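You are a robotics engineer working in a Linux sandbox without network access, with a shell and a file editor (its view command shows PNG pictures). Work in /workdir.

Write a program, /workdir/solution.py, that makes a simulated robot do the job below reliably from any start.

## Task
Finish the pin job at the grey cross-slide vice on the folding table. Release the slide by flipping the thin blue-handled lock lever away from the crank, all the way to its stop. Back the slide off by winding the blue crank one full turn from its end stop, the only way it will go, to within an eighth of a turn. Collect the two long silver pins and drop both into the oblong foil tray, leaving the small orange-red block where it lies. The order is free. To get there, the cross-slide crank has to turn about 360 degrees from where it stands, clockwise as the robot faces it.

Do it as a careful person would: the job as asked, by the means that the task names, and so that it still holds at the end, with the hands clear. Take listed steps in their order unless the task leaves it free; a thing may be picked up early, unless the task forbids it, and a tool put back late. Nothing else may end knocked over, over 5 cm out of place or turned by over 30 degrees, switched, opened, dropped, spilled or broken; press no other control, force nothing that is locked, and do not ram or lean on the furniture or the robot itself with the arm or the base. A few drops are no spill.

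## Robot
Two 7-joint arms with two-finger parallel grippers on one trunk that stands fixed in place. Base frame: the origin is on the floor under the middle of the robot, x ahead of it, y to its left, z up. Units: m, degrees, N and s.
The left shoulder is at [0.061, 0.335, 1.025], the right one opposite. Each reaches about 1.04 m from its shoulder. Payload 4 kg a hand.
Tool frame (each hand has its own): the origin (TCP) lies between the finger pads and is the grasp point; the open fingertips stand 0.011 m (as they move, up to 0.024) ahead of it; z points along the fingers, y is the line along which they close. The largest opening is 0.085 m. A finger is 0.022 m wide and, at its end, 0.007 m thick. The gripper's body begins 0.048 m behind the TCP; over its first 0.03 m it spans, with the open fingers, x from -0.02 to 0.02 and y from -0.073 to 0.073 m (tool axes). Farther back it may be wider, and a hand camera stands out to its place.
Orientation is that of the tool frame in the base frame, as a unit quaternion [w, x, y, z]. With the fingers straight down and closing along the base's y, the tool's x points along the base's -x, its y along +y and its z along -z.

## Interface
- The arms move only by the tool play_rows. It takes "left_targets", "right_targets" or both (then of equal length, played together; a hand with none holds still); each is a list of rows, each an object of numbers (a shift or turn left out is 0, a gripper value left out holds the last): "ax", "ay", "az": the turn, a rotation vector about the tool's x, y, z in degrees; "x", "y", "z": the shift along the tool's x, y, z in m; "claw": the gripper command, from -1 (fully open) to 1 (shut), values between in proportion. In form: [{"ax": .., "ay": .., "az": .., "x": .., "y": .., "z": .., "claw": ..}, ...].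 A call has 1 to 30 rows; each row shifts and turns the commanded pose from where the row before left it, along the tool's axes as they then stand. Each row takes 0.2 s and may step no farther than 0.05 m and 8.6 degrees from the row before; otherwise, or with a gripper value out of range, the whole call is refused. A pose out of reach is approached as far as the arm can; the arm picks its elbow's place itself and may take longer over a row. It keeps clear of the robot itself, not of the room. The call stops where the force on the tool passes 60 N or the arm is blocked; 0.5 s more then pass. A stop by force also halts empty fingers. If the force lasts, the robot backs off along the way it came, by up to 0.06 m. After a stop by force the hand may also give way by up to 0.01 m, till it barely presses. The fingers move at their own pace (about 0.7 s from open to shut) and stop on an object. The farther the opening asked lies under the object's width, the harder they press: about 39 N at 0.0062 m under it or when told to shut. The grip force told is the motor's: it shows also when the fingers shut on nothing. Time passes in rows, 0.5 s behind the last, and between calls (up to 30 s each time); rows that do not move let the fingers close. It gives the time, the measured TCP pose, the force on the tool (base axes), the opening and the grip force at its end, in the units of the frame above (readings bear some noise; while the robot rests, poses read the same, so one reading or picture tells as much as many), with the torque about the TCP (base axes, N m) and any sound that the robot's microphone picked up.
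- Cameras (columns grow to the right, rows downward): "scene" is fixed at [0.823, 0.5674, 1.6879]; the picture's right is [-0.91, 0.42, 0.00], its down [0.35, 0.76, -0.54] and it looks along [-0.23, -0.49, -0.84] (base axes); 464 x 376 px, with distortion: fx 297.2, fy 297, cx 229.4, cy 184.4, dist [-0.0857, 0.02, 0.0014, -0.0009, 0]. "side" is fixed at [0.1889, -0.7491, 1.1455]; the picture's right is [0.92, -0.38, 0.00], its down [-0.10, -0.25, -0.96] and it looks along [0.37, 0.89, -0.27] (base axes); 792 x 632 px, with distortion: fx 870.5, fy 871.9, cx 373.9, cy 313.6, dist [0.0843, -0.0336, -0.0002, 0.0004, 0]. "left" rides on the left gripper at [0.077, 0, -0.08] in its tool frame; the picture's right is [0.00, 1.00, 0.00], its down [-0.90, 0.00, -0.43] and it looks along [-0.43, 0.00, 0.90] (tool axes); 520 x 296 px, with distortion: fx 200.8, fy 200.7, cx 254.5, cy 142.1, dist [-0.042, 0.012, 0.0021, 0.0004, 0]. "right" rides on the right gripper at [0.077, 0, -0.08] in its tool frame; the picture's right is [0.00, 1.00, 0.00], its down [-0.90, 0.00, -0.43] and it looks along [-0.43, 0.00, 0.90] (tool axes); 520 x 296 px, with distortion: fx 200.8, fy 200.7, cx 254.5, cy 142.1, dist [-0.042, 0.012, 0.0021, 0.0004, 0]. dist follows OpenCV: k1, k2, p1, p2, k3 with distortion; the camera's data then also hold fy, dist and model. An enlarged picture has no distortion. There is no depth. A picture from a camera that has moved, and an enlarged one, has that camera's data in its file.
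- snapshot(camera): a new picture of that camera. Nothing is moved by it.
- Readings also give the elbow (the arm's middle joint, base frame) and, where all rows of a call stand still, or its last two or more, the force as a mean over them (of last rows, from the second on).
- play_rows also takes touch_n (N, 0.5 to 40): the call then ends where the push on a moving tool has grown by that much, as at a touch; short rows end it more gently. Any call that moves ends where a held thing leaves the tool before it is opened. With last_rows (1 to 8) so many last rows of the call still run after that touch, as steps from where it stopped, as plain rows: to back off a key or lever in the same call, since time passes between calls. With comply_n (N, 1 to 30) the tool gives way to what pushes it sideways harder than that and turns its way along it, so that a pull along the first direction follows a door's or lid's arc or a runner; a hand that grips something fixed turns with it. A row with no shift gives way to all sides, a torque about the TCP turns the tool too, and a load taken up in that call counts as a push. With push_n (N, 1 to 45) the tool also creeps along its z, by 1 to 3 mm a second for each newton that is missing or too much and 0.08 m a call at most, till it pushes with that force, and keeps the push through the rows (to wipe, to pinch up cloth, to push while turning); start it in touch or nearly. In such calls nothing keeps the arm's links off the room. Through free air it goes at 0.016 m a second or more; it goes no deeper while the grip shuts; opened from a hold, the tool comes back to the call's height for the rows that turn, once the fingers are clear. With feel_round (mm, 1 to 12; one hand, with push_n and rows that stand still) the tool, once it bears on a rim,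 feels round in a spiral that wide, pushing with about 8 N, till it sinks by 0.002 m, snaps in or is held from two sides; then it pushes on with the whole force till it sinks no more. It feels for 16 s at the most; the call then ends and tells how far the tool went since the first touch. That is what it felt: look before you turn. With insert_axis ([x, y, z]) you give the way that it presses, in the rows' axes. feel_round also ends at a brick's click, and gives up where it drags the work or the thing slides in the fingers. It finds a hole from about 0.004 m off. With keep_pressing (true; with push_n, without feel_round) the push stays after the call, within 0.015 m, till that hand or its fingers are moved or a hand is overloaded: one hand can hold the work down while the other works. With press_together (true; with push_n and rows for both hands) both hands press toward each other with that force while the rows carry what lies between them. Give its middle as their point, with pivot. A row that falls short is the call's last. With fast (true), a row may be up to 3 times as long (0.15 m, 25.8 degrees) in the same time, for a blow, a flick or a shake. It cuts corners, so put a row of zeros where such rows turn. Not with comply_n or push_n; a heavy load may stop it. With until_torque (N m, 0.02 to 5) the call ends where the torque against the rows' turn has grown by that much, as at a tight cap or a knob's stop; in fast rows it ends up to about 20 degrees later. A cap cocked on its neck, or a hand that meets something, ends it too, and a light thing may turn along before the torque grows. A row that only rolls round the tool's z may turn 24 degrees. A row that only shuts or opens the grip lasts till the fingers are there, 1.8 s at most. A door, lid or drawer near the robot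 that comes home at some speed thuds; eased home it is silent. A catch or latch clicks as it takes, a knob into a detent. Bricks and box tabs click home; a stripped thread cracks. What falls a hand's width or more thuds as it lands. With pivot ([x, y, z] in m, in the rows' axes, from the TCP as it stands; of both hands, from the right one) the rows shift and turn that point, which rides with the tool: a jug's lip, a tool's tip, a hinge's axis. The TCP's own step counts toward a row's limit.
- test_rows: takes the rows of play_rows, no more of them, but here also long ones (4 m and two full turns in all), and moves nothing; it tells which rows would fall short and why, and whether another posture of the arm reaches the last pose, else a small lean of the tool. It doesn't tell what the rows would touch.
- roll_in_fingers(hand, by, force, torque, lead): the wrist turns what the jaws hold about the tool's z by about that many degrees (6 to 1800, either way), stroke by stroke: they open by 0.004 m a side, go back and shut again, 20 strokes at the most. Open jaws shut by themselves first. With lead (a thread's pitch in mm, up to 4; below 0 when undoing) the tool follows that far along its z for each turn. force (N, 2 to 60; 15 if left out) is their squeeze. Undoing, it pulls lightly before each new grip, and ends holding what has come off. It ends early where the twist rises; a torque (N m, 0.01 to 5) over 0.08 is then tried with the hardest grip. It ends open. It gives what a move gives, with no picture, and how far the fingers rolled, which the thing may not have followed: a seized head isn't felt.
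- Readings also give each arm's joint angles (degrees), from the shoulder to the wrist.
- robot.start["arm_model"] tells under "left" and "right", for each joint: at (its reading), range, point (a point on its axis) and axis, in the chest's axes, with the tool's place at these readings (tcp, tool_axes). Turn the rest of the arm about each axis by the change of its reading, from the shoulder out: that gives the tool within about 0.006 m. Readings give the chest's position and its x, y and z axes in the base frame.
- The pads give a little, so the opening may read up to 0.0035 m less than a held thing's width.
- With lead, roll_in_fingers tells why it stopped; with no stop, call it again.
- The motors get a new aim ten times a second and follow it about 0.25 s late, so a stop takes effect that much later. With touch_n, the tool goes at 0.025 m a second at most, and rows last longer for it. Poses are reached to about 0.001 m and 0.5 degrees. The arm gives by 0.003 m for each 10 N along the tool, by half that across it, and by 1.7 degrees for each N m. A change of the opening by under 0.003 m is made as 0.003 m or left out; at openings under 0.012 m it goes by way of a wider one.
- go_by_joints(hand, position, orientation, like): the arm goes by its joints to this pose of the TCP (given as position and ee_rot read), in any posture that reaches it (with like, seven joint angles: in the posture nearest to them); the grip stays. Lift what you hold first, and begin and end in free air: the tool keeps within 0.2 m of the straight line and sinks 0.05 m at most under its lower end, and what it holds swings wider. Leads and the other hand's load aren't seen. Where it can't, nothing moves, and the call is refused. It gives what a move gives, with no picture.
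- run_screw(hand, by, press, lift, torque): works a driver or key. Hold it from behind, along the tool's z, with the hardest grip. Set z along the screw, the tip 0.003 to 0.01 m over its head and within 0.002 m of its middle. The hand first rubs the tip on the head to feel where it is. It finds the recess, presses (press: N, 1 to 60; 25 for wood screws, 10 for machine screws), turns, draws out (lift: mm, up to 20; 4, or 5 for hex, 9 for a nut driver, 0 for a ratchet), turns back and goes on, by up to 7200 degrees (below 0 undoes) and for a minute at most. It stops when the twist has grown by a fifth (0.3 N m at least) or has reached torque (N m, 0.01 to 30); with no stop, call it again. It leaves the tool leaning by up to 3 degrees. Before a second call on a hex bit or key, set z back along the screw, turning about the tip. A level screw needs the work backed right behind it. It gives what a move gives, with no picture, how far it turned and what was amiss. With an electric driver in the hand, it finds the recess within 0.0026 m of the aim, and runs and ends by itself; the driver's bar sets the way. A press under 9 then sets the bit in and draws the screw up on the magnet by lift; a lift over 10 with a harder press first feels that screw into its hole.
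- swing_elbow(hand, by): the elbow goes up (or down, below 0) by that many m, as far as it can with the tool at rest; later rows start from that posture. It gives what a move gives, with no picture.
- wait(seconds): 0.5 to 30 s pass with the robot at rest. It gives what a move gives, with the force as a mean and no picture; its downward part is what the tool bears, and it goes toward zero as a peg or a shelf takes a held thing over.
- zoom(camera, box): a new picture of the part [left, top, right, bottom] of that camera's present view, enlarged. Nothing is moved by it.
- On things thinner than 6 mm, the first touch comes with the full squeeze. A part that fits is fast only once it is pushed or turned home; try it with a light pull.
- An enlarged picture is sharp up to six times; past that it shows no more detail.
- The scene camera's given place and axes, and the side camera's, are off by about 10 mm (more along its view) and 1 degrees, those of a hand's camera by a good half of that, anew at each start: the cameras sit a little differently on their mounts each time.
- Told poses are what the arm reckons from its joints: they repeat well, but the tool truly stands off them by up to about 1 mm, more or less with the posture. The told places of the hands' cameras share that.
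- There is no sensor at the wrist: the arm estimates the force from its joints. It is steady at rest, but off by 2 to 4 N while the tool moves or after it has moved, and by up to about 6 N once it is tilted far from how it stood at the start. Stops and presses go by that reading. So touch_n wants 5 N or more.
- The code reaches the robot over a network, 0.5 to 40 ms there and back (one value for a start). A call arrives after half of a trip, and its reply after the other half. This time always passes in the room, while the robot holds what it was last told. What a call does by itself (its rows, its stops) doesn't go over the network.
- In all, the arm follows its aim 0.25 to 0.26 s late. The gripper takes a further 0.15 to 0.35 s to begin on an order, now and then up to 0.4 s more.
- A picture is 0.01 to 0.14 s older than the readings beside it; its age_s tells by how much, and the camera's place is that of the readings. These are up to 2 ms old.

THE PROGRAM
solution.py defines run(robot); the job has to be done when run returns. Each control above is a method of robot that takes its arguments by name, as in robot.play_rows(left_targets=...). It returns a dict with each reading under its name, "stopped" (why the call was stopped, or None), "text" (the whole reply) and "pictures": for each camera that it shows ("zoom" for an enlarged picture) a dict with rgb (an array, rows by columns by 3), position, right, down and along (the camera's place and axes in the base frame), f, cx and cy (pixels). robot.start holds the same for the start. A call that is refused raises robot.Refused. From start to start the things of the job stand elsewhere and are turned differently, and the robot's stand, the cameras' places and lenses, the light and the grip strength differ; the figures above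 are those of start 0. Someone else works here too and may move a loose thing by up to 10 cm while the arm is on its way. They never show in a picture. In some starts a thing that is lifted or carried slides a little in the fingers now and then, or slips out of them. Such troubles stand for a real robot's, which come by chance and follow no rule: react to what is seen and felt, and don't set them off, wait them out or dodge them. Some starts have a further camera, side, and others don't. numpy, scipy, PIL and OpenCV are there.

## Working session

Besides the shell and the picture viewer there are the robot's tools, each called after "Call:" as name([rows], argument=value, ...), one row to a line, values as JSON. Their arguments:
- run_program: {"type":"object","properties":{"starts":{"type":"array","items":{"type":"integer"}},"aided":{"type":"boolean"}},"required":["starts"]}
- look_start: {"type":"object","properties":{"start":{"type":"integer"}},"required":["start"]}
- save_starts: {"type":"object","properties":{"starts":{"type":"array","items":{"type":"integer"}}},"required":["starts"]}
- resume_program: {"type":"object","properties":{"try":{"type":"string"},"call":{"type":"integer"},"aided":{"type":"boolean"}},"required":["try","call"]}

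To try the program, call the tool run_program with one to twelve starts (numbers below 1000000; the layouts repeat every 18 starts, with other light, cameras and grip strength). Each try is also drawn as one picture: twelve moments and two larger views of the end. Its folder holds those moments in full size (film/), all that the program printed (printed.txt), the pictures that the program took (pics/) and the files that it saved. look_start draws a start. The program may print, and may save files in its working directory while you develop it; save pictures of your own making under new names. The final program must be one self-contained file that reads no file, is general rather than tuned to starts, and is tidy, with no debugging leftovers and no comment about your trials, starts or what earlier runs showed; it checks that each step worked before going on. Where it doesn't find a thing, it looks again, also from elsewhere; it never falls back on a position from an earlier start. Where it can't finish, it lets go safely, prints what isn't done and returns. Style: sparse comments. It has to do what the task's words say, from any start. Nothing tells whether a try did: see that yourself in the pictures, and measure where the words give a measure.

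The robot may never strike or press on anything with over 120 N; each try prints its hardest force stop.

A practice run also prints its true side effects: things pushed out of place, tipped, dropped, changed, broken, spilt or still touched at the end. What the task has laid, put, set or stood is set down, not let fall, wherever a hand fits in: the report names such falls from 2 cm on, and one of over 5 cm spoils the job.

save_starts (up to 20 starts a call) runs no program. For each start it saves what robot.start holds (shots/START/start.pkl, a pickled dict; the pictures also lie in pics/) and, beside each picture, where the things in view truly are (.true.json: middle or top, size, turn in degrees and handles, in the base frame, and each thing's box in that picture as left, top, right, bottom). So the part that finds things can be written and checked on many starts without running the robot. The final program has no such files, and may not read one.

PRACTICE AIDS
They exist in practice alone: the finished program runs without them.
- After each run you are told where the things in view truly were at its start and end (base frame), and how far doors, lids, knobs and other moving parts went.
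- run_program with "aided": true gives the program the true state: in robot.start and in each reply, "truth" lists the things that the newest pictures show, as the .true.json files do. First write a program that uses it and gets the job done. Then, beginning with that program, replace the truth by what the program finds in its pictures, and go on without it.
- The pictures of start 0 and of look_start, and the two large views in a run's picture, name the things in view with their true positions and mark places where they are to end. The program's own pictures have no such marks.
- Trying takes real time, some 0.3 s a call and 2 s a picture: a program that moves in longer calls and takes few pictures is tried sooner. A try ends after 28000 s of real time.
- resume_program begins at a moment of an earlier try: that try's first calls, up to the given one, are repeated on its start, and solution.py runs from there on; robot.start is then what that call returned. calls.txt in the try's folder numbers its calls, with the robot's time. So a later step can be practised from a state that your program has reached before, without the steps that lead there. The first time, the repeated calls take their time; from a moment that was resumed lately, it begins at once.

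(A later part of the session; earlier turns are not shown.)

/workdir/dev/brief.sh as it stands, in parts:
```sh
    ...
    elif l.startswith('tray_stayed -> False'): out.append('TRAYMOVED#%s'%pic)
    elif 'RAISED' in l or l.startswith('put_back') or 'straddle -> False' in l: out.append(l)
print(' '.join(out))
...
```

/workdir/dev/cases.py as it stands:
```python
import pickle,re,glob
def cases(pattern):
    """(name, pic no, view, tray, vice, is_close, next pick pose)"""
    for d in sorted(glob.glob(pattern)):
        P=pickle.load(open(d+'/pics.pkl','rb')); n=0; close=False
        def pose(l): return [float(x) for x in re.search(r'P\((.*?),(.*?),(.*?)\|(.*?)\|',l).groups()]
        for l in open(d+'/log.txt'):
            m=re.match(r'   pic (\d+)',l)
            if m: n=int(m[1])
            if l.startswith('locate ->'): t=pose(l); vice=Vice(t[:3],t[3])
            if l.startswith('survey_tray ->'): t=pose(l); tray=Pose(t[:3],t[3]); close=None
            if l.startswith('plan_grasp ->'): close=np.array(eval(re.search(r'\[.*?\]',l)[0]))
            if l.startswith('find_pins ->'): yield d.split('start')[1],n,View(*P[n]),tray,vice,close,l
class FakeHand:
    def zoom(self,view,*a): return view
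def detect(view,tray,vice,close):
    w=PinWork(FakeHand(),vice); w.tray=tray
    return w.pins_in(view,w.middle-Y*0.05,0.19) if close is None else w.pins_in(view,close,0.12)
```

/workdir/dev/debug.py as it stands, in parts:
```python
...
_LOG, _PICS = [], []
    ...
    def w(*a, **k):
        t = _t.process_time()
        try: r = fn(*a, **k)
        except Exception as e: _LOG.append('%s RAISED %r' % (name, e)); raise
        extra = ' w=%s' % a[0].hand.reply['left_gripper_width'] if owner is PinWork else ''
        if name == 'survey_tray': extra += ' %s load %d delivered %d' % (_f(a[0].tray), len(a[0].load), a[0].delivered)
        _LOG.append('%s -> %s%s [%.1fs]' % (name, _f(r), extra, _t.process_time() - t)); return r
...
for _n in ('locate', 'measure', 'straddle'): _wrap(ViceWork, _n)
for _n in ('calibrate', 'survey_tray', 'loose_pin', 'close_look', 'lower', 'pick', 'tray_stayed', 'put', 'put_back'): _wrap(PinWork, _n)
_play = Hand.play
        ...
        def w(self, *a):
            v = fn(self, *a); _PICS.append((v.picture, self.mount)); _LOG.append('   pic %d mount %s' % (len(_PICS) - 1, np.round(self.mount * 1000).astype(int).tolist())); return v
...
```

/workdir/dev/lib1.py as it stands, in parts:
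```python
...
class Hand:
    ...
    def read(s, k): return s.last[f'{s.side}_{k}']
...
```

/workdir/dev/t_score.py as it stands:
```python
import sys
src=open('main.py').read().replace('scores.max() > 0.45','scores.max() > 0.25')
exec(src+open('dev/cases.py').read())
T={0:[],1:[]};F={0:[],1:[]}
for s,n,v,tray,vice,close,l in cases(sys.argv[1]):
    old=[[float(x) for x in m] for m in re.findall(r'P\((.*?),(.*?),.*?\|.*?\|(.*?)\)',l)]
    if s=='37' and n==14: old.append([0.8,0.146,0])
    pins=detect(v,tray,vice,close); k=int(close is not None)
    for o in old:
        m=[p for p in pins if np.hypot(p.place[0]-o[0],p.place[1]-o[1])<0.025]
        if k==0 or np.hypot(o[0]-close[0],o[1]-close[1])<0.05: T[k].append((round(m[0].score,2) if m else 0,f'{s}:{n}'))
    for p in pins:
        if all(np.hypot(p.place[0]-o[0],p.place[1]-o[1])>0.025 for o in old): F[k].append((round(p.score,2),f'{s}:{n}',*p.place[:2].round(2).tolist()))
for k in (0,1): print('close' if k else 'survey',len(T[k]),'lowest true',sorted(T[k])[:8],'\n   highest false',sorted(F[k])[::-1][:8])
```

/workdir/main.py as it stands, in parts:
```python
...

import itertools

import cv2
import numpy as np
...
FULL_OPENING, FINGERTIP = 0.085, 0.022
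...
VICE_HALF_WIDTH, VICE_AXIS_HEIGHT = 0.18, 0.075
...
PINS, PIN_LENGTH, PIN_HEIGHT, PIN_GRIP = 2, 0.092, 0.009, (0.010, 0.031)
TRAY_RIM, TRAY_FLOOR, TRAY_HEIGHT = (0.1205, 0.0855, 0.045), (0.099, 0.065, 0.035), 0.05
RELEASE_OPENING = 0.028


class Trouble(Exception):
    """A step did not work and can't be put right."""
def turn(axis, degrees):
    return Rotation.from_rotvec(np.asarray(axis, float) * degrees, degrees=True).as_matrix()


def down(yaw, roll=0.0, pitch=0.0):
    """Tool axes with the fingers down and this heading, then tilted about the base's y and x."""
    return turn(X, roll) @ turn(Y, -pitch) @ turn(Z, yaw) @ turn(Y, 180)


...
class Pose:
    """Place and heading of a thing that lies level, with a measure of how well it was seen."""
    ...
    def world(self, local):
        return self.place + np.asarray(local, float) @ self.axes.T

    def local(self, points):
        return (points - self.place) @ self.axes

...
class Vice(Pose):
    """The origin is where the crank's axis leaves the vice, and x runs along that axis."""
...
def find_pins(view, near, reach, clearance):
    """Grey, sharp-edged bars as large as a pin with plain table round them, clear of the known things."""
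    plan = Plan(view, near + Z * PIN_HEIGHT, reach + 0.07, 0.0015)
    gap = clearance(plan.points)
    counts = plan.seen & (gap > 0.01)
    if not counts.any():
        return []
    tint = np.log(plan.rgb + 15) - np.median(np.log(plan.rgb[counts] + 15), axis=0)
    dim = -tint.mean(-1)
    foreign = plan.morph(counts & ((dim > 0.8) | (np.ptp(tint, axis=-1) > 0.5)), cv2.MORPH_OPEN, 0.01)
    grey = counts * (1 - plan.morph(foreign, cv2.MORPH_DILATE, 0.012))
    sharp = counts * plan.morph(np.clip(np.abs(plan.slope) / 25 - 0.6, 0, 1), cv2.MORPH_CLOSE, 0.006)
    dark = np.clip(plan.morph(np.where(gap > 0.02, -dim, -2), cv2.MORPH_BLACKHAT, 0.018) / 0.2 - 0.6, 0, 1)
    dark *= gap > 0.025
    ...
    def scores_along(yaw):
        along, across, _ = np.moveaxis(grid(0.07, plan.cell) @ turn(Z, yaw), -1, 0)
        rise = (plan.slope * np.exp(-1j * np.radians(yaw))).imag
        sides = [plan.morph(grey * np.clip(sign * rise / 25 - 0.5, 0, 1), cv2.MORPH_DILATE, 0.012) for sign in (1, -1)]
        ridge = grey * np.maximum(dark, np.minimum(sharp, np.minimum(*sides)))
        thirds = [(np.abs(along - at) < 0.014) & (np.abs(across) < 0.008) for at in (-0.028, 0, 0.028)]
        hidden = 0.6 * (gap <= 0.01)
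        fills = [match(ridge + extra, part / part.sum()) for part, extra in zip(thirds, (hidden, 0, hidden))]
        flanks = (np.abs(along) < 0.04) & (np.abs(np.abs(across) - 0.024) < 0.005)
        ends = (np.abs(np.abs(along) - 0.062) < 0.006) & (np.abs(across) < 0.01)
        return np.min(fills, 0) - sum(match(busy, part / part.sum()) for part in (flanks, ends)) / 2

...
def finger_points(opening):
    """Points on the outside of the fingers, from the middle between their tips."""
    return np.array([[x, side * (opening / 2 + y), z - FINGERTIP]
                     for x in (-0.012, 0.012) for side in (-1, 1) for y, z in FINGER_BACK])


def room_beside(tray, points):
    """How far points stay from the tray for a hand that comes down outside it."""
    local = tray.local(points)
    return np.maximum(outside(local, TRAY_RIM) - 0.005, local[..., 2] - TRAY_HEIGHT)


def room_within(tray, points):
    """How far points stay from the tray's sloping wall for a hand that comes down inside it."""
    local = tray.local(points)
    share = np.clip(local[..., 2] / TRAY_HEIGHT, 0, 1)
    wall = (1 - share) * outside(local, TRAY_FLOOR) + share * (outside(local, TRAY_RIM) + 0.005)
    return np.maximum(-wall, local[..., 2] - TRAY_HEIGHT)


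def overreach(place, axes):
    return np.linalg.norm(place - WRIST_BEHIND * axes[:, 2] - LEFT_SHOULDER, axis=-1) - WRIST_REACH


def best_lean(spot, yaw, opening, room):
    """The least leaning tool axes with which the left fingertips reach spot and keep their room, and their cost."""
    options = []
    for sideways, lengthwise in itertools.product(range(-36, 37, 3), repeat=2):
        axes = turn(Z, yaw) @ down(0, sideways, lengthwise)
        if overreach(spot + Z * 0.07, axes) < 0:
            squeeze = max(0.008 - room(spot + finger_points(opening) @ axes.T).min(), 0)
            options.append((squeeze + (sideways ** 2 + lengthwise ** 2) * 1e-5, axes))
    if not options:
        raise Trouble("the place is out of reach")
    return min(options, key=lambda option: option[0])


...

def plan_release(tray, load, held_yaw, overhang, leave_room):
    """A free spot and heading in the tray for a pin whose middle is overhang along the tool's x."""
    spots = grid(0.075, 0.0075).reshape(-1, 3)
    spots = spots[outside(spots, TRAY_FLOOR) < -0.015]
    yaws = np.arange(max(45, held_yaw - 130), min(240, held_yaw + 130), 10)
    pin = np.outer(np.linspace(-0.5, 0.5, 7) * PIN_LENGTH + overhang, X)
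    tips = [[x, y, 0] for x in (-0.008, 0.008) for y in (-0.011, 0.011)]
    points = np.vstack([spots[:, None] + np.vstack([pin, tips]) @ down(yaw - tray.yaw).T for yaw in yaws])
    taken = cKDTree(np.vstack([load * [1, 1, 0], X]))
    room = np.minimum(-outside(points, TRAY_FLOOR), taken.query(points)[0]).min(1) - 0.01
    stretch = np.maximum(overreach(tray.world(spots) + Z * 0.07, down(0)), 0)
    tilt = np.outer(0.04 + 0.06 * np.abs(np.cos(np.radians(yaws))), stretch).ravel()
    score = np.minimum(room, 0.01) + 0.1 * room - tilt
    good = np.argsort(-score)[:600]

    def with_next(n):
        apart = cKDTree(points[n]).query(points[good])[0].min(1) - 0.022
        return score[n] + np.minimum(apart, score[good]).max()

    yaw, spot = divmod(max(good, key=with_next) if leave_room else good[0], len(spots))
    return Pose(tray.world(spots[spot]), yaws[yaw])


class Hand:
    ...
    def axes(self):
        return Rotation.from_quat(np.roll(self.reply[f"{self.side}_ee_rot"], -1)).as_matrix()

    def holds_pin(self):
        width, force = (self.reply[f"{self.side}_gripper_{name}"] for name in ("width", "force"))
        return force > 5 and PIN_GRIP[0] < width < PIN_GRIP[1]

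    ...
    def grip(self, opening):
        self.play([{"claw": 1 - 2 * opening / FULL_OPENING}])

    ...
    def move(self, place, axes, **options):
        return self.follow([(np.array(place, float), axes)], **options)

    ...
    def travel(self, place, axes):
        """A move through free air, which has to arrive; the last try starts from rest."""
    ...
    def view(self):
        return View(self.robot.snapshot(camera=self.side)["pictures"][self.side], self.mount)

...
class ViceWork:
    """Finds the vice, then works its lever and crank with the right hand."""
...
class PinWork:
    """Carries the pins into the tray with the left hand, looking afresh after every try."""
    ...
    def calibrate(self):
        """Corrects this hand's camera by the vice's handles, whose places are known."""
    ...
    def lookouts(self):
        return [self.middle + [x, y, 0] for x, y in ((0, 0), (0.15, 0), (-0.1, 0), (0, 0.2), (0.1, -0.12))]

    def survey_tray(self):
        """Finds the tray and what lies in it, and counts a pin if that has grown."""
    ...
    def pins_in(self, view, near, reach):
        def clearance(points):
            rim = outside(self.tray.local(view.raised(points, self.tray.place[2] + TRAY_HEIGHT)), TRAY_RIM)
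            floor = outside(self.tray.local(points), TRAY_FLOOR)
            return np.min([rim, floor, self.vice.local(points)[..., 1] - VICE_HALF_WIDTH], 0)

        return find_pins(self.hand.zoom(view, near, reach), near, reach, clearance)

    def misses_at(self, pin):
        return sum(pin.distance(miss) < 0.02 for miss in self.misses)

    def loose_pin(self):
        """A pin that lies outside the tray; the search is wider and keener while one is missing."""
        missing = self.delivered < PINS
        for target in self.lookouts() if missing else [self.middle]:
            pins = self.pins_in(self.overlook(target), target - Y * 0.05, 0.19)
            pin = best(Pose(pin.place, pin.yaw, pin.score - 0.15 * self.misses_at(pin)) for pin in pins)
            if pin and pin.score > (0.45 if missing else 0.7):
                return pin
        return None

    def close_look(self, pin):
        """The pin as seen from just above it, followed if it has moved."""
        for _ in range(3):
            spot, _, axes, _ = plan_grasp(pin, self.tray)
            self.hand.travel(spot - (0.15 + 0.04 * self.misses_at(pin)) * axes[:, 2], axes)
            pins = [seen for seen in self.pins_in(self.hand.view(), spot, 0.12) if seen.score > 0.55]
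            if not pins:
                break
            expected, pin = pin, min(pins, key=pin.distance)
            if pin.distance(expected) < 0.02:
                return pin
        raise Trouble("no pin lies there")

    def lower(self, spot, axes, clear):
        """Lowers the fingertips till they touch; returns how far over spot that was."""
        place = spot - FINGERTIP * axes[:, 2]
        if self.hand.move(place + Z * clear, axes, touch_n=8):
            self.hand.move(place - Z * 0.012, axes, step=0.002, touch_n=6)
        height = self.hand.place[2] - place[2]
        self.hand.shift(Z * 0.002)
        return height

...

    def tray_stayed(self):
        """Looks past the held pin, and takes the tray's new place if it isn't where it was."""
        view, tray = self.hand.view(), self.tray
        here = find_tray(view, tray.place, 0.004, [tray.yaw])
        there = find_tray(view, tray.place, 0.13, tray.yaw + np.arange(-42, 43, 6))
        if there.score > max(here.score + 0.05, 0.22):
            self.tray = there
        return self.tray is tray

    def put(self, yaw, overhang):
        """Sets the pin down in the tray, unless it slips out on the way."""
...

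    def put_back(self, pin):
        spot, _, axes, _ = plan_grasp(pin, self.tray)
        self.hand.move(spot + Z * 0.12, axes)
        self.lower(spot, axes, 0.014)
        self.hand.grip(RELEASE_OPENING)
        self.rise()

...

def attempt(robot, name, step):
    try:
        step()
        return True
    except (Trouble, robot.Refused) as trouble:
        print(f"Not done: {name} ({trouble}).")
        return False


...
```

View /workdir/m1.png

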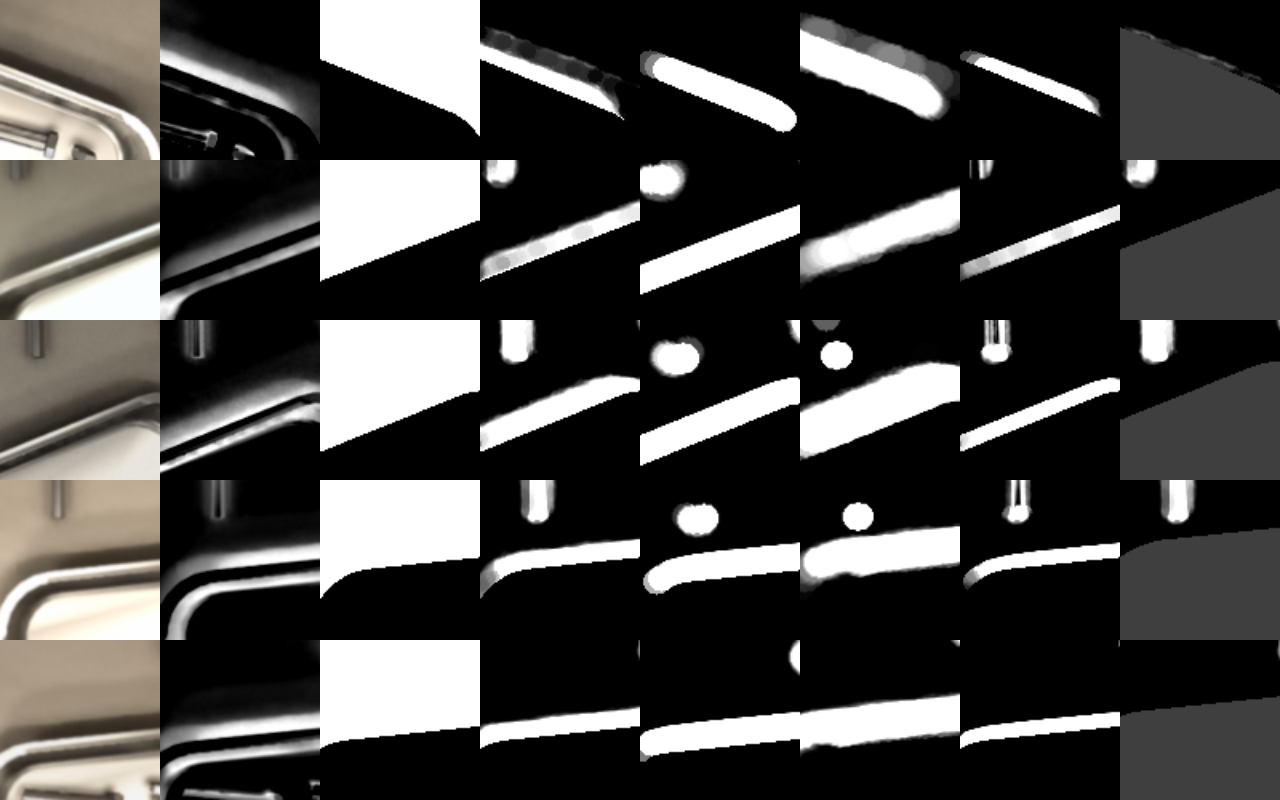

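```bash
cd /workdir && nproc && for g in 0.014 0.018; do sed -e "s/counts = plan.seen \& (gap > 0.01)/counts = plan.seen \& (gap > $g)/; s/hidden = 0.6 \* (gap <= 0.01)/hidden = 0.6 * (gap <= $g)/" main.py > /tmp/main_$g.py; sed "s#open('main.py')#open('/tmp/main_$g.py')#" dev/t_score.py > /tmp/t_$g.py; (python /tmp/t_$g.py 'runs/0[01][0789]_*' > /tmp/o_$g.txt 2>&1 &) ; done; sleep 150; tail /tmp/o_*.txt
```

```text
2
==> /tmp/o_0.014.txt <==
survey 79 lowest true [(0, '27:14'), (0, '27:21'), (0, '27:28'), (0.6, '37:14'), (0.64, '37:14'), (0.64, '37:23'), (0.72, '28:21'), (0.72, '30:21')] 
   highest false [(0.3, '13:34', 0.88, 0.1), (0.26, '32:14', 0.74, 0.18)]
close 51 lowest true [(0.74, '32:23'), (0.78, '19:29'), (0.78, '37:18'), (0.79, '28:23'), (0.8, '37:16'), (0.81, '13:23'), (0.81, '19:16'), (0.81, '37:23')] 
   highest false [(0.57, '37:18', 0.54, 0.05), (0.54, '46:23', 0.49, 0.03), (0.53, '37:18', 0.53, 0.04), (0.53, '35:23', 0.5, 0.03), (0.52, '30:16', 0.5, 0.02), (0.52, '20:23', 0.5, 0.02), (0.5, '34:23', 0.49, 0.02), (0.5, '23:22', 0.49, 0.02)]

==> /tmp/o_0.018.txt <==
survey 79 lowest true [(0, '27:14'), (0, '27:21'), (0, '27:28'), (0.6, '37:14'), (0.64, '37:14'), (0.64, '37:23'), (0.72, '28:21'), (0.72, '30:21')] 
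   highest false [(0.36, '13:34', 0.88, 0.1)]
close 51 lowest true [(0.74, '32:23'), (0.78, '19:29'), (0.78, '37:18'), (0.79, '28:23'), (0.8, '37:16'), (0.81, '13:23'), (0.81, '19:16'), (0.81, '37:23')] 
   highest false [(0.54, '46:23', 0.49, 0.03), (0.54, '37:18', 0.54, 0.06), (0.53, '35:23', 0.5, 0.03), (0.52, '37:18', 0.53, 0.05), (0.52, '30:16', 0.5, 0.02), (0.52, '20:23', 0.5, 0.02), (0.5, '34:23', 0.49, 0.02), (0.5, '18:16', 0.54, 0.03)]
```

```bash
cd /workdir && dev/brief.sh runs/010_start27 runs/010_start37
```

```text
== runs/010_start27
m-22 m179 m357 
 S(847,285|-17|0.68) L722 d0 #14((594,95|87|0.94) (749,92|89|0.84) (816,189|163|0.59)) #16((590,95|92|0.95)) low1w=0.0452 pick w=0.0159 low9w=0.0157 
 S(847,285|-18|0.69) L1304 d1 #21((748,93|91|0.98) (798,195|163|0.53)) #23((750,90|90|0.94)) low3w=0.0452 pick w=0.0157 low12w=0.0157 
 S(847,285|-17|0.68) L1797 d2 #28((808,192|163|0.58))
== runs/010_start37
m-22.5 m179 m363 
 S(714,308|-6|0.70) L732 d0 #14((803,144|89|0.72) (650,149|89|0.64)) #16((802,146|94|0.83)) low9w=0.0451 pick w=0.0155 low12w=0.0155 
 S(714,308|-6|0.69) L1227 d1 #21((648,155|92|0.74)) #23((643,144|92|0.82) (661,229|172|0.52) (734,221|175|0.48)) low3w=0.0451 pick w=0.0155 low6w=0.0155 
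 S(714,308|-6|0.67) L1611 d2 #28()
```

```bash
cd /workdir && python - <<'P'
s=open('main.py').read()
s=s.replace("    counts = plan.seen & (gap > 0.01)\n","    counts = plan.seen & (gap > 0.016)\n")
s=s.replace("hidden = 0.6 * (gap <= 0.01)","hidden = 0.6 * (gap <= 0.016)")
s=s.replace('''        """A pin that lies outside the tray; the search is wider and keener while one is missing."""
        missing = self.delivered < PINS
        for target in self.lookouts() if missing else [self.middle]:
''','''        """A pin that lies outside the tray; the search is wider while one is missing."""
        for target in self.lookouts() if self.delivered < PINS else [self.middle]:
''')
s=s.replace("if pin and pin.score > (0.45 if missing else 0.7):","if pin and pin.score > 0.45:")
s=s.replace("if seen.score > 0.55]","if seen.score > 0.6]")
open('main.py','w').write(s)
P
cat > dev/stress.py <<'P'


# ---- stress wrapper
_S = {}
_run2 = run
def run(robot):
    seed = int(abs(robot.start['left_position'][0] * 1e4 + robot.start['right_position'][1] * 1e6))
    _S['rng'] = rng = np.random.default_rng(seed)
    _S['todo'] = list(MODES) if FIXED else list(rng.choice(MODES, 2, replace=False))
    print('modes', _S['todo'])
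    ViceWork.release_lever = lambda self: None
    ViceWork.wind_crank = lambda self: None
    _run2(robot)
def _due(m):
    if _S['todo'] and _S['todo'][0] == m:
        _S['todo'].pop(0); _LOG.append('STRESS RAISED ' + m); return True
def _off(lo, hi):
    a = _S['rng'].uniform(0, 6.28); return _S['rng'].uniform(lo, hi) * np.array([np.cos(a), np.sin(a), 0])
_travel = Hand.travel
def _tr(self, place, axes):
    if self.side == 'left' and self.holds_pin() and _due('transit'):
        f = _S['rng'].uniform(0.25, 0.75)
        tw = Rotation.from_matrix(self.axes.T @ axes).as_rotvec(degrees=True)
        self.move(self.place + f * (place - self.place), self.axes @ turn(tw, f))
        self.grip(0.04); self.grip(0)
    return _travel(self, place, axes)
Hand.travel = _tr
_lp = PinWork.loose_pin
def _l(self):
    p = _lp(self)
    if p and _due('pinfar'): p = Pose(p.place + _off(0.06, 0.1), p.yaw + _S['rng'].uniform(-30, 30), p.score)
    return p
PinWork.loose_pin = _l
_cl = PinWork.close_look
def _c(self, p):
    p = _cl(self, p)
    if _due('pinlate'): p = Pose(p.place + _off(0.02, 0.06), p.yaw + _S['rng'].uniform(-30, 30), p.score)
    return p
PinWork.close_look = _c
_put = PinWork.put
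def _pu(self, *a):
    if self.hand.holds_pin() and _due('tray'): self.tray = Pose(self.tray.place + _off(0.05, 0.1), self.tray.yaw + _S['rng'].uniform(-20, 20), self.tray.score)
    return _put(self, *a)
PinWork.put = _pu
_ts = PinWork.tray_stayed
def _t2(self):
    r = _ts(self)
    if r and _due('overtray'): self.hand.grip(0.04); self.hand.grip(0)
    return r
PinWork.tray_stayed = _t2
P
(cat main.py dev/debug.py; echo "MODES=['transit','transit']; FIXED=True"; cat dev/stress.py) > solution.py; python -c "import solution"
```

```text
(no output)
```

Call:
run_program(starts=[0,1,2,3,4,5], aided=true)

```text
start 0: the program ran to its end; ended at 155 s after 113 calls; force stops 0; side effects: none; picture: runs/011_start0/film.png
truly, at the start (base frame, m): cross-slide lock lever middle [0.602, -0.149, 0.8], turned to 50.0 degrees (shut 0.0, open 50.0); cross-slide crank middle [0.53, -0.263, 0.82], turned to 0.0 degrees (shut 0.0, open 2160.0); pedal pivot pin middle [0.64, 0.099, 0.755], turned 180.0 degrees; foil pan middle [0.777, 0.286, 0.77], turned 163.0 degrees; pedal pivot pin middle [0.8, 0.096, 0.755], turned 180.0 degrees
truly, at the end (base frame, m): cross-slide lock lever middle [0.602, -0.149, 0.8], turned to 50.0 degrees (shut 0.0, open 50.0); cross-slide crank middle [0.53, -0.263, 0.82], turned to 0.0 degrees (shut 0.0, open 2160.0); pedal pivot pin middle [0.786, 0.318, 0.759], turned -120.0 degrees; foil pan middle [0.779, 0.289, 0.77], turned 161.0 degrees; pedal pivot pin middle [0.725, 0.302, 0.759], turned -164.0 degrees
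truly, parts that move: cross-slide lock lever turns from 0 (shut) to 50 (open) degrees: 50 at the start, 50 to 50 on the way, 50 at the end; cross-slide crank turns from 0 (shut) to 2160 (open) degrees: 0 at the start, 0 to 0 on the way, 0 at the end; vice slide slides from 0 (shut) to 30 (open) mm: 0 at the start, 0 to 0 on the way, 0 at the end
modes ['transit', 'transit']
Done: lever at its stop, crank turned by 0 degrees, both pins in the tray.

start 1: the program ran to its end; ended at 128 s after 88 calls; force stops 0; side effects: none; picture: runs/011_start1/film.png
truly, at the start (base frame, m): cross-slide lock lever middle [0.602, -0.099, 0.8], turned to 50.0 degrees (shut 0.0, open 50.0); cross-slide crank middle [0.53, -0.213, 0.82], turned to 0.0 degrees (shut 0.0, open 2160.0); pedal pivot pin middle [0.64, 0.149, 0.755], turned 180.0 degrees; foil pan middle [0.709, 0.307, 0.77], turned -6.0 degrees; pedal pivot pin middle [0.8, 0.146, 0.755], turned 180.0 degrees; steel offcut middle [0.686, 0.329, 0.756], turned 4.0 degrees
truly, at the end (base frame, m): cross-slide lock lever middle [0.602, -0.099, 0.8], turned to 50.0 degrees (shut 0.0, open 50.0); cross-slide crank middle [0.53, -0.213, 0.82], turned to 0.0 degrees (shut 0.0, open 2160.0); pedal pivot pin middle [0.673, 0.278, 0.759], turned -81.0 degrees; foil pan middle [0.709, 0.306, 0.77], turned -6.0 degrees; pedal pivot pin middle [0.75, 0.279, 0.759], turned -16.0 degrees; steel offcut middle [0.687, 0.328, 0.756], turned 4.0 degrees
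truly, parts that move: cross-slide lock lever turns from 0 (shut) to 50 (open) degrees: 50 at the start, 50 to 50 on the way, 50 at the end; cross-slide crank turns from 0 (shut) to 2160 (open) degrees: 0 at the start, 0 to 0 on the way, 0 at the end; vice slide slides from 0 (shut) to 30 (open) mm: 0 at the start, 0 to 0 on the way, 0 at the end
modes ['transit', 'transit']
Done: lever at its stop, crank turned by 0 degrees, both pins in the tray.

start 2: the program ran to its end; ended at 216 s after 147 calls; force stops 0; side effects: none; picture: runs/011_start2/film.png
truly, at the start (base frame, m): cross-slide lock lever middle [0.552, -0.149, 0.8], turned to 50.0 degrees (shut 0.0, open 50.0); cross-slide crank middle [0.48, -0.263, 0.82], turned to 0.0 degrees (shut 0.0, open 2160.0); pedal pivot pin middle [0.59, 0.099, 0.755], turned 180.0 degrees; foil pan middle [0.652, 0.301, 0.77], turned 20.0 degrees; pedal pivot pin middle [0.75, 0.096, 0.755], turned 180.0 degrees; steel offcut middle [0.622, 0.311, 0.756], turned 30.0 degrees
truly, at the end (base frame, m): cross-slide lock lever middle [0.552, -0.149, 0.8], turned to 50.0 degrees (shut 0.0, open 50.0); cross-slide crank middle [0.48, -0.263, 0.82], turned to 0.0 degrees (shut 0.0, open 2160.0); pedal pivot pin middle [0.638, 0.263, 0.759], turned -65.0 degrees; foil pan middle [0.652, 0.301, 0.77], turned 20.0 degrees; pedal pivot pin middle [0.7, 0.318, 0.759], turned -135.0 degrees; steel offcut middle [0.622, 0.311, 0.756], turned 30.0 degrees
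truly, parts that move: cross-slide lock lever turns from 0 (shut) to 50 (open) degrees: 50 at the start, 50 to 50 on the way, 50 at the end; cross-slide crank turns from 0 (shut) to 2160 (open) degrees: 0 at the start, 0 to 0 on the way, 0 at the end; vice slide slides from 0 (shut) to 30 (open) mm: 0 at the start, 0 to 0 on the way, 0 at the end
modes ['transit', 'transit']
Done: lever at its stop, crank turned by 0 degrees, both pins in the tray.

start 3: the program ran to its end; ended at 206 s after 177 calls; force stops 0; side effects: none; picture: runs/011_start3/film.png
truly, at the start (base frame, m): cross-slide lock lever middle [0.602, -0.199, 0.8], turned to 50.0 degrees (shut 0.0, open 50.0); cross-slide crank middle [0.53, -0.313, 0.82], turned to 0.0 degrees (shut 0.0, open 2160.0); pedal pivot pin middle [0.64, 0.049, 0.755], turned 180.0 degrees; foil pan middle [0.865, 0.215, 0.77], turned -1.0 degrees; pedal pivot pin middle [0.8, 0.046, 0.755], turned 180.0 degrees
truly, at the end (base frame, m): cross-slide lock lever middle [0.602, -0.199, 0.8], turned to 50.0 degrees (shut 0.0, open 50.0); cross-slide crank middle [0.53, -0.313, 0.82], turned to 0.0 degrees (shut 0.0, open 2160.0); pedal pivot pin middle [0.807, 0.121, 0.755], turned -102.0 degrees; foil pan middle [0.876, 0.221, 0.77], turned 3.0 degrees; pedal pivot pin middle [0.93, 0.11, 0.755], turned -110.0 degrees
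truly, parts that move: cross-slide lock lever turns from 0 (shut) to 50 (open) degrees: 50 at the start, 50 to 50 on the way, 50 at the end; cross-slide crank turns from 0 (shut) to 2160 (open) degrees: 0 at the start, 0 to 0 on the way, 0 at the end; vice slide slides from 0 (shut) to 30 (open) mm: 0 at the start, 0 to 0 on the way, 0 at the end
modes ['transit', 'transit']
Not done: pins (0 of 2 pins are seen in the tray).

start 4: the program ran to its end; ended at 124 s after 88 calls; force stops 0; side effects: none; picture: runs/011_start4/film.png
truly, at the start (base frame, m): cross-slide lock lever middle [0.602, -0.149, 0.8], turned to 50.0 degrees (shut 0.0, open 50.0); cross-slide crank middle [0.53, -0.263, 0.82], turned to 0.0 degrees (shut 0.0, open 2160.0); pedal pivot pin middle [0.64, 0.099, 0.755], turned 180.0 degrees; foil pan middle [0.843, 0.29, 0.77], turned -32.0 degrees; pedal pivot pin middle [0.8, 0.096, 0.755], turned 180.0 degrees
truly, at the end (base frame, m): cross-slide lock lever middle [0.602, -0.149, 0.8], turned to 50.0 degrees (shut 0.0, open 50.0); cross-slide crank middle [0.53, -0.263, 0.82], turned to 0.0 degrees (shut 0.0, open 2160.0); pedal pivot pin middle [0.793, 0.273, 0.759], turned -115.0 degrees; foil pan middle [0.838, 0.281, 0.77], turned -36.0 degrees; pedal pivot pin middle [0.871, 0.244, 0.759], turned 5.0 degrees
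truly, parts that move: cross-slide lock lever turns from 0 (shut) to 50 (open) degrees: 50 at the start, 50 to 50 on the way, 50 at the end; cross-slide crank turns from 0 (shut) to 2160 (open) degrees: 0 at the start, 0 to 0 on the way, 0 at the end; vice slide slides from 0 (shut) to 30 (open) mm: 0 at the start, 0 to 0 on the way, 0 at the end
modes ['transit', 'transit']
Done: lever at its stop, crank turned by 0 degrees, both pins in the tray.

start 5: the program ran to its end; ended at 124 s after 88 calls; force stops 0; side effects: none; picture: runs/011_start5/film.png
truly, at the start (base frame, m): cross-slide lock lever middle [0.552, -0.149, 0.8], turned to 50.0 degrees (shut 0.0, open 50.0); cross-slide crank middle [0.48, -0.263, 0.82], turned to 0.0 degrees (shut 0.0, open 2160.0); pedal pivot pin middle [0.59, 0.099, 0.755], turned 180.0 degrees; foil pan middle [0.692, 0.293, 0.77], turned -21.0 degrees; pedal pivot pin middle [0.75, 0.096, 0.755], turned 180.0 degrees; vice slide middle [0.741, -0.233, 0.827], slid to 0.0 (shut 0.0, open 0.03)
truly, at the end (base frame, m): cross-slide lock lever middle [0.552, -0.149, 0.8], turned to 50.0 degrees (shut 0.0, open 50.0); cross-slide crank middle [0.48, -0.263, 0.82], turned to 0.0 degrees (shut 0.0, open 2160.0); pedal pivot pin middle [0.741, 0.281, 0.759], turned 4.0 degrees; foil pan middle [0.687, 0.277, 0.77], turned -26.0 degrees; pedal pivot pin middle [0.644, 0.263, 0.759], turned -115.0 degrees; steel offcut middle [0.675, 0.315, 0.756], turned -14.0 degrees
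truly, parts that move: cross-slide lock lever turns from 0 (shut) to 50 (open) degrees: 50 at the start, 50 to 50 on the way, 50 at the end; cross-slide crank turns from 0 (shut) to 2160 (open) degrees: 0 at the start, 0 to 0 on the way, 0 at the end; vice slide slides from 0 (shut) to 30 (open) mm: 0 at the start, 0 to 0 on the way, 0 at the end
modes ['transit', 'transit']
Done: lever at its stop, crank turned by 0 degrees, both pins in the tray.
```

```bash
cd /workdir && dev/brief.sh runs/011_start{0,2,3}
```

```text
== runs/011_start0

 S(778,287|-18|0.72) L678 d0 #8((644,98|89|0.98) (800,94|89|0.90)) #10((640,93|91|0.96) (536,26|118|0.49)) low-1w=0.0452 pick w=0.016 STRESS RAISED transit 
 S(778,287|-18|0.72) L681 d0 #14((800,94|88|0.92) (686,188|125|0.81)) #16((798,88|91|0.92) (691,173|121|0.50)) low6w=0.0452 pick w=0.0156 STRESS RAISED transit 
 S(778,287|-18|0.72) L679 d0 #20((762,123|117|0.88) (685,189|125|0.80)) #22((762,119|119|0.92) (683,186|127|0.51)) low3w=0.0452 pick w=0.0156 low7w=0.0156 
 S(779,287|-18|0.72) L1213 d1 #27((685,190|125|0.83)) #29((683,191|119|0.81) (698,215|161|0.56) (697,187|95|0.47)) low4w=0.0452 pick w=0.0156 low19w=0.0156 
 S(779,290|-19|0.72) L1843 d2 #34()
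== runs/011_start2

 S(651,299|21|0.69) L514 d0 #8((749,94|91|0.96) (593,97|89|0.93)) #10((749,93|91|0.94)) low1w=0.0452 {stopped in row 4 (left hand): the held thing left the tool; the commanded pose is now the measured one} pick w=0.0 
 S(651,299|21|0.70) L475 d0 #14((771,92|85|0.99) (592,96|90|0.93)) #16((771,92|84|0.98)) low2w=0.0452 {stopped in row 4 (left hand): the held thing left the tool; the commanded pose is now the measured one} pick w=0.0 
 S(651,299|21|0.70) L483 d0 #20((772,85|87|0.98) (593,96|89|0.92)) #22((771,87|85|0.99)) low2w=0.0452 pick w=0.0156 STRESS RAISED transit 
 S(651,299|21|0.70) L484 d0 #26((713,134|67|0.98) (593,97|88|0.93)) #28((714,138|68|0.99) (596,101|97|0.84)) low-2w=0.0452 pick w=0.016 STRESS RAISED transit 
 S(651,299|21|0.70) L526 d0 #32((820,194|66|0.99) (593,97|89|0.92)) #34((820,200|64|0.98)) low6w=0.0452 pick w=0.0156 low10w=0.0156 
 S(651,301|22|0.69) L1148 d1 #39((593,98|90|0.92)) #41((590,96|92|0.97)) low-2w=0.0452 pick w=0.016 low1w=0.0156 
 S(651,301|22|0.68) L1658 d2 #46()
== runs/011_start3

 S(863,216|-1|0.69) L557 d0 #8((643,48|89|0.95) (796,43|90|0.93)) #10((641,45|91|0.96) (538,-23|105|0.46)) low-3w=0.0453 pick w=0.0156 STRESS RAISED transit 
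 S(872,220|2|0.69) L630 d0 #14((800,43|89|0.86) (813,109|174|0.57)) #16((799,42|89|0.89) (800,117|165|0.83) (811,92|62|0.51) (798,126|-5|0.48)) low5w=0.0449 {stopped in row 4 (left hand): the held thing left the tool; the commanded pose is now the measured one} pick w=0.0 
 S(872,220|2|0.69) L565 d0 #20((839,29|73|0.99) (812,110|174|0.61)) #22((838,30|71|0.97) (798,117|166|0.82) (795,125|-2|0.46)) low8w=0.0453 pick w=0.014 STRESS RAISED transit {stopped in row 4 (left hand): the held thing left the tool; the commanded pose is now the measured one} 
 S(872,220|2|0.69) L577 d0 #26((813,110|173|0.58)) #28((807,116|171|0.84) (898,112|170|0.66)) low48w=0.0304 pick RAISED Trouble('the fingers missed the pin') 
 S(873,220|2|0.69) L571 d0 #32((809,111|172|0.63)) #34((806,116|172|0.83) (877,114|2|0.68)) low49w=0.0304 pick RAISED Trouble('the fingers missed the pin') 
 S(873,220|2|0.69) L576 d0 #38((811,110|173|0.67) (879,107|1|0.49)) #40((811,115|173|0.79) (919,114|0|0.74) (924,106|166|0.48)) #42((916,113|0|0.72) (829,112|1|0.70)) low43w=0.0299 pick RAISED Trouble('the fingers missed the pin') 
 S(873,222|3|0.69) L621 d0 #46((809,111|172|0.64) (879,108|1|0.52)) #48((807,116|170|0.84) (922,107|163|0.72) (851,117|1|0.58)) plan_grasp RAISED Trouble('the place is out of reach') close_look RAISED Trouble('the place is out of reach') 
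 S(873,222|3|0.69) L573 d0 #52((811,111|173|0.65)) #54((926,106|170|0.85)) plan_grasp RAISED Trouble('the place is out of reach') close_look RAISED Trouble('the place is out of reach') 
 S(873,222|3|0.69) L564 d0 #58((811,111|173|0.64)) #60((925,106|170|0.81)) plan_grasp RAISED Trouble('the place is out of reach') close_look RAISED Trouble('the place is out of reach') 
 S(873,222|3|0.69) L567 d0 #64((814,110|174|0.67)) #66((925,107|171|0.85)) #68((791,116|161|0.73) (492,68|90|0.49)) #70((520,28|134|0.72) (540,0|99|0.46) (400,4|137|0.45)) #72((487,-30|98|0.47)) close_look RAISED Trouble('no pin lies there') 
 S(873,222|3|0.69) L569 d0
```

View /workdir/runs/011_start3/film.png

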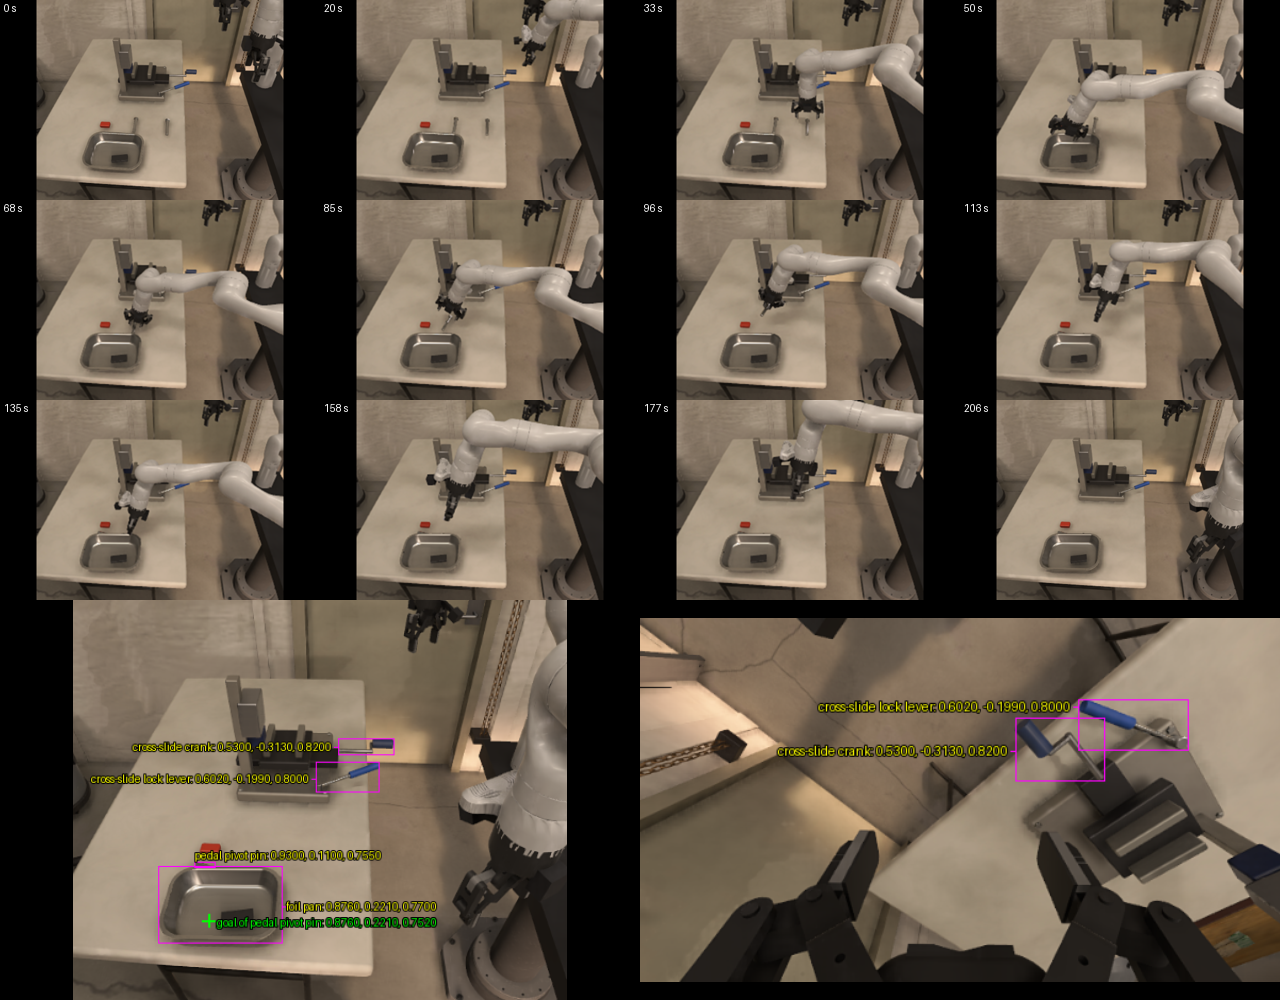

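```bash
cd /workdir && cp main.py dev/main_v1.py && python - <<'P'
s=open('main.py').read()
def rep(a,b):
    global s
    assert s.count(a)==1,(s.count(a),a)
    s=s.replace(a,b)
rep('import itertools\n','import itertools\nfrom collections import namedtuple\n')
rep('''RELEASE_OPENING = 0.028
''','''NARROW_OPENING = 0.028

Lean = namedtuple("Lean", "cost fits axes")
Grasp = namedtuple("Grasp", "cost fits spot yaw axes opening")
''')
s=s.replace('RELEASE_OPENING','NARROW_OPENING')
a=s.index('def best_lean'); b=s.index('def plan_release')
s=s[:a]+'''def best_lean(spot, yaw, opening, room, rolls=range(-27, 28, 3)):
    """The least leaning tool axes with which the left fingertips reach spot and keep their room."""
    options, fingers = [], finger_points(opening)
    for roll, pitch in itertools.product(rolls, range(-42, 43, 3)):
        axes = turn(Z, yaw) @ down(0, roll, pitch)
        lack = max(0.008 - room(spot + fingers @ axes.T).min(), 0) + 5 * max(overreach(spot + Z * 0.07, axes), 0)
        options.append(Lean(lack + (roll ** 2 + pitch ** 2) * 1e-5, lack < 0.007, axes))
    return min(options, key=lambda lean: lean.cost)


def plan_grasp(pin, room):
    """Where on the table the fingertips go, the tool's heading and axes, and the opening."""
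    yaw, options = (pin.yaw - 45) % 180 + 45, []
    for shift, opening in itertools.product((0, -0.012, 0.012, -0.024, 0.024), (0.045, 0.03)):
        spot = pin.world([shift, 0, -PIN_HEIGHT])
        cost, fits, axes = best_lean(spot, yaw, opening, room)
        options.append(Grasp(cost + 0.2 * abs(shift) - 0.15 * opening, fits, spot, yaw, axes, opening))
    return min(options, key=lambda grasp: grasp.cost)


'''+s[b:]
rep('''    def misses_at(self, pin):''','''    def room(self, points):
        return np.minimum(room_beside(self.tray, points), self.vice.local(points)[..., 1] - VICE_HALF_WIDTH)

    def misses_at(self, pin):''')
rep('''            spot, _, axes, _ = plan_grasp(pin, self.tray)
            self.hand.travel(spot - (0.15 + 0.04 * self.misses_at(pin)) * axes[:, 2], axes)
            pins = [seen for seen in self.pins_in(self.hand.view(), spot, 0.12) if seen.score > 0.6]
''','''            grasp = plan_grasp(pin, self.room)
            self.hand.travel(grasp.spot - (0.15 + 0.04 * self.misses_at(pin)) * grasp.axes[:, 2], grasp.axes)
            pins = [seen for seen in self.pins_in(self.hand.view(), grasp.spot, 0.12) if seen.score > 0.6]
''')
a=s.index('    def lower(self'); b=s.index('    def tray_stayed')
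s=s[:a]+'''    def lower(self, spot, axes, clear, up=Z):
        """Lowers the fingertips till they touch; returns how far over spot that was."""
        place = spot - FINGERTIP * axes[:, 2]
        if self.hand.move(place + up * clear, axes, touch_n=8):
            self.hand.move(place - up * 0.012, axes, step=0.002, touch_n=6)
        height = self.hand.place[2] - place[2]
        self.hand.shift(Z * 0.002)
        return height

    def rise(self):
        self.hand.shift(Z * 0.09 - 0.025 * self.hand.axes[:, 2], step=0.03)

    def drag(self, pin, yaw):
        """Reaches over a pin with the fingers shut and draws it to the side where it is easier to grip."""
        hand, across = self.hand, turn(Z, yaw)[:, 1]
        side = min((1, -1), key=lambda side: plan_grasp(Pose(pin.place - 0.035 * side * across, yaw), self.room).cost)
        spot = pin.place + 0.025 * side * across - Z * PIN_HEIGHT
        axes = best_lean(spot, yaw, 0, self.room, [36 * side]).axes
        hand.travel(spot - 0.13 * axes[:, 2], axes)
        hand.grip(0)
        if self.lower(spot, axes, 0.025, up=-axes[:, 2]) < 0.02:
            hand.shift(-0.035 * side * across, touch_n=12)
        hand.shift(-0.12 * axes[:, 2], step=0.03)

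    def pick(self, grasp):
        """Narrowing the fingers lifts the lower one off the table, so a leaning hand sinks before it shuts."""
        hand, slant = self.hand, abs(grasp.axes[2, 1])
        hand.travel(grasp.spot + Z * 0.06 - FINGERTIP * grasp.axes[:, 2], grasp.axes)
        hand.grip(grasp.opening)
        if self.lower(grasp.spot, grasp.axes, 0.014) < 0.007 + slant * grasp.opening / 2:
            hand.grip(0.024)
            hand.shift(-Z * slant * (grasp.opening - 0.024) / 2)
            hand.grip(0)
        if not hand.holds_pin():
            hand.grip(NARROW_OPENING)
            self.rise()
            raise Trouble("the fingers missed the pin")
        self.rise()

'''+s[b:]
rep('''            _, axes = best_lean(goal.place, goal.yaw, NARROW_OPENING, lambda points: room_within(self.tray, points))
''','''            axes = best_lean(goal.place, goal.yaw, NARROW_OPENING, lambda points: room_within(self.tray, points)).axes
''')
a=s.index('    def put_back'); b=s.index('def attempt')
s=s[:a]+'''    def put_back(self, grasp):
        self.hand.move(grasp.spot + Z * 0.12, grasp.axes)
        self.lower(grasp.spot, grasp.axes, 0.014)
        self.hand.grip(NARROW_OPENING)
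        self.rise()

    def fetch(self, pin):
        grasp = plan_grasp(pin, self.room)
        if not grasp.fits or self.misses_at(pin) > 1:
            self.drag(pin, grasp.yaw)
            return
        try:
            self.pick(grasp)
            self.put(grasp.yaw, (pin.place - grasp.spot) @ down(grasp.yaw)[:, 0])
        finally:
            if self.hand.holds_pin():
                self.put_back(grasp)

    def collect(self):
        self.calibrate()
        self.survey_tray()
        for _ in range(14):
            pin = self.loose_pin()
            if pin is None:
                break
            try:
                pin = self.close_look(pin)
                self.fetch(pin)
            except Trouble:
                self.misses.append(pin)
            self.hand.grip(FULL_OPENING)
            self.survey_tray()
        if self.delivered < PINS:
            raise Trouble(f"{self.delivered} of {PINS} pins are seen in the tray")


'''+s[b:]
open('main.py','w').write(s)
P
sed -i "s/'close_look', 'lower', 'pick',/'close_look', 'lower', 'drag', 'pick',/" dev/debug.py
sed -i "s/elif 'RAISED' in l or l.startswith('put_back')/elif 'RAISED' in l or l.startswith('drag') or l.startswith('put_back')/" dev/brief.sh
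grep -h "plan_grasp ->" runs/00[789]*/log.txt runs/010*/log.txt | sed 's/.*z\[/[/' | sort | uniq -c | sort -k2 | awk '{print}' | cut -c1-60 | sort -t, -k3 | tail -12
cat > /tmp/tg.py <<'P'
exec(open('main.py').read()); import time
vice=Vice([0.59,-0.283,0.82],0); w=PinWork(None,vice); w.tray=Pose([0.872,0.22,0.745],2)
for x,y,a in [(0.64,0.049,90),(0.8,0.046,90),(0.838,0.03,71),(0.86,0.04,90),(0.88,0.04,90),(0.9,0.04,90),(0.807,0.116,171),(0.807,0.105,171),(0.807,0.095,171),(0.807,0.08,171),(0.926,0.106,170),(0.926,0.07,170),(0.7,-0.07,0),(0.7,-0.06,90)]:
    t=time.time(); g=plan_grasp(Pose([x,y,0.754],a),w.room); print(x,y,a,round(g.cost,4),g.fits,g.spot.round(3),g.opening,'side',np.degrees(np.arcsin(g.axes[2,1])).round(),'len',np.degrees(np.arcsin(g.axes[2,0])).round(),round(time.time()-t,1))
P
python /tmp/tg.py
```

```text
      4 [-0.0, 0.0, -1.0] 0.045) [0.3s]
      4 [0.0, 0.0, -1.0] 0.045) [0.3s]
      4 [0.05, -0.0, -1.0] 0.045) [0.3s]
      5 [0.05, -0.05, -1.0] 0.045) [0.3s]
      2 [0.05, 0.0, -1.0] 0.045) [0.4s]
     19 [-0.0, 0.0, -1.0] 0.045) [0.4s]
     19 [0.0, 0.0, -1.0] 0.045) [0.4s]
      1 [0.0, 0.0, -1.0] 0.045) [0.5s]
      1 [0.05, -0.0, -1.0] 0.045) [0.5s]
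      1 [0.0, 0.0, -1.0] 0.045) [0.6s]
      2 [-0.0, 0.0, -1.0] 0.045) [0.6s]
      1 [0.0, 0.0, -1.0] 0.045) [0.7s]
0.64 0.049 90 -0.0067 True [0.64  0.049 0.745] 0.045 side 0.0 len -0.0 0.3
0.8 0.046 90 -0.0041 True [0.8   0.046 0.745] 0.045 side -15.0 len 6.0 0.3
0.838 0.03 71 -0.001 True [0.838 0.03  0.745] 0.045 side -24.0 len -0.0 0.3
0.86 0.04 90 0.0009 True [0.86  0.04  0.745] 0.045 side -27.0 len 5.0 0.3
0.88 0.04 90 0.005 True [0.88  0.04  0.745] 0.045 side -27.0 len 19.0 0.3
0.9 0.04 90 0.0687 False [0.9   0.064 0.745] 0.045 side -27.0 len 21.0 0.3
0.807 0.116 171 0.0198 False [0.807 0.116 0.745] 0.03 side -9.0 len 15.0 0.3
0.807 0.105 171 0.0101 False [0.807 0.105 0.745] 0.03 side -12.0 len 18.0 0.3
0.807 0.095 171 0.005 True [0.807 0.095 0.745] 0.03 side -18.0 len 17.0 0.3
0.807 0.08 171 -0.0004 True [0.807 0.08  0.745] 0.03 side -9.0 len 18.0 0.3
0.926 0.106 170 0.027 False [0.902 0.11  0.745] 0.03 side -15.0 len 32.0 0.3
0.926 0.07 170 0.0123 True [0.914 0.072 0.745] 0.045 side -12.0 len 38.0 0.3
0.7 -0.07 0 0.0012 True [ 0.7   -0.07   0.745] 0.03 side 21.0 len -0.0 0.3
0.7 -0.06 90 -0.006 True [ 0.7   -0.06   0.745] 0.045 side -6.0 len 6.0 0.3
```

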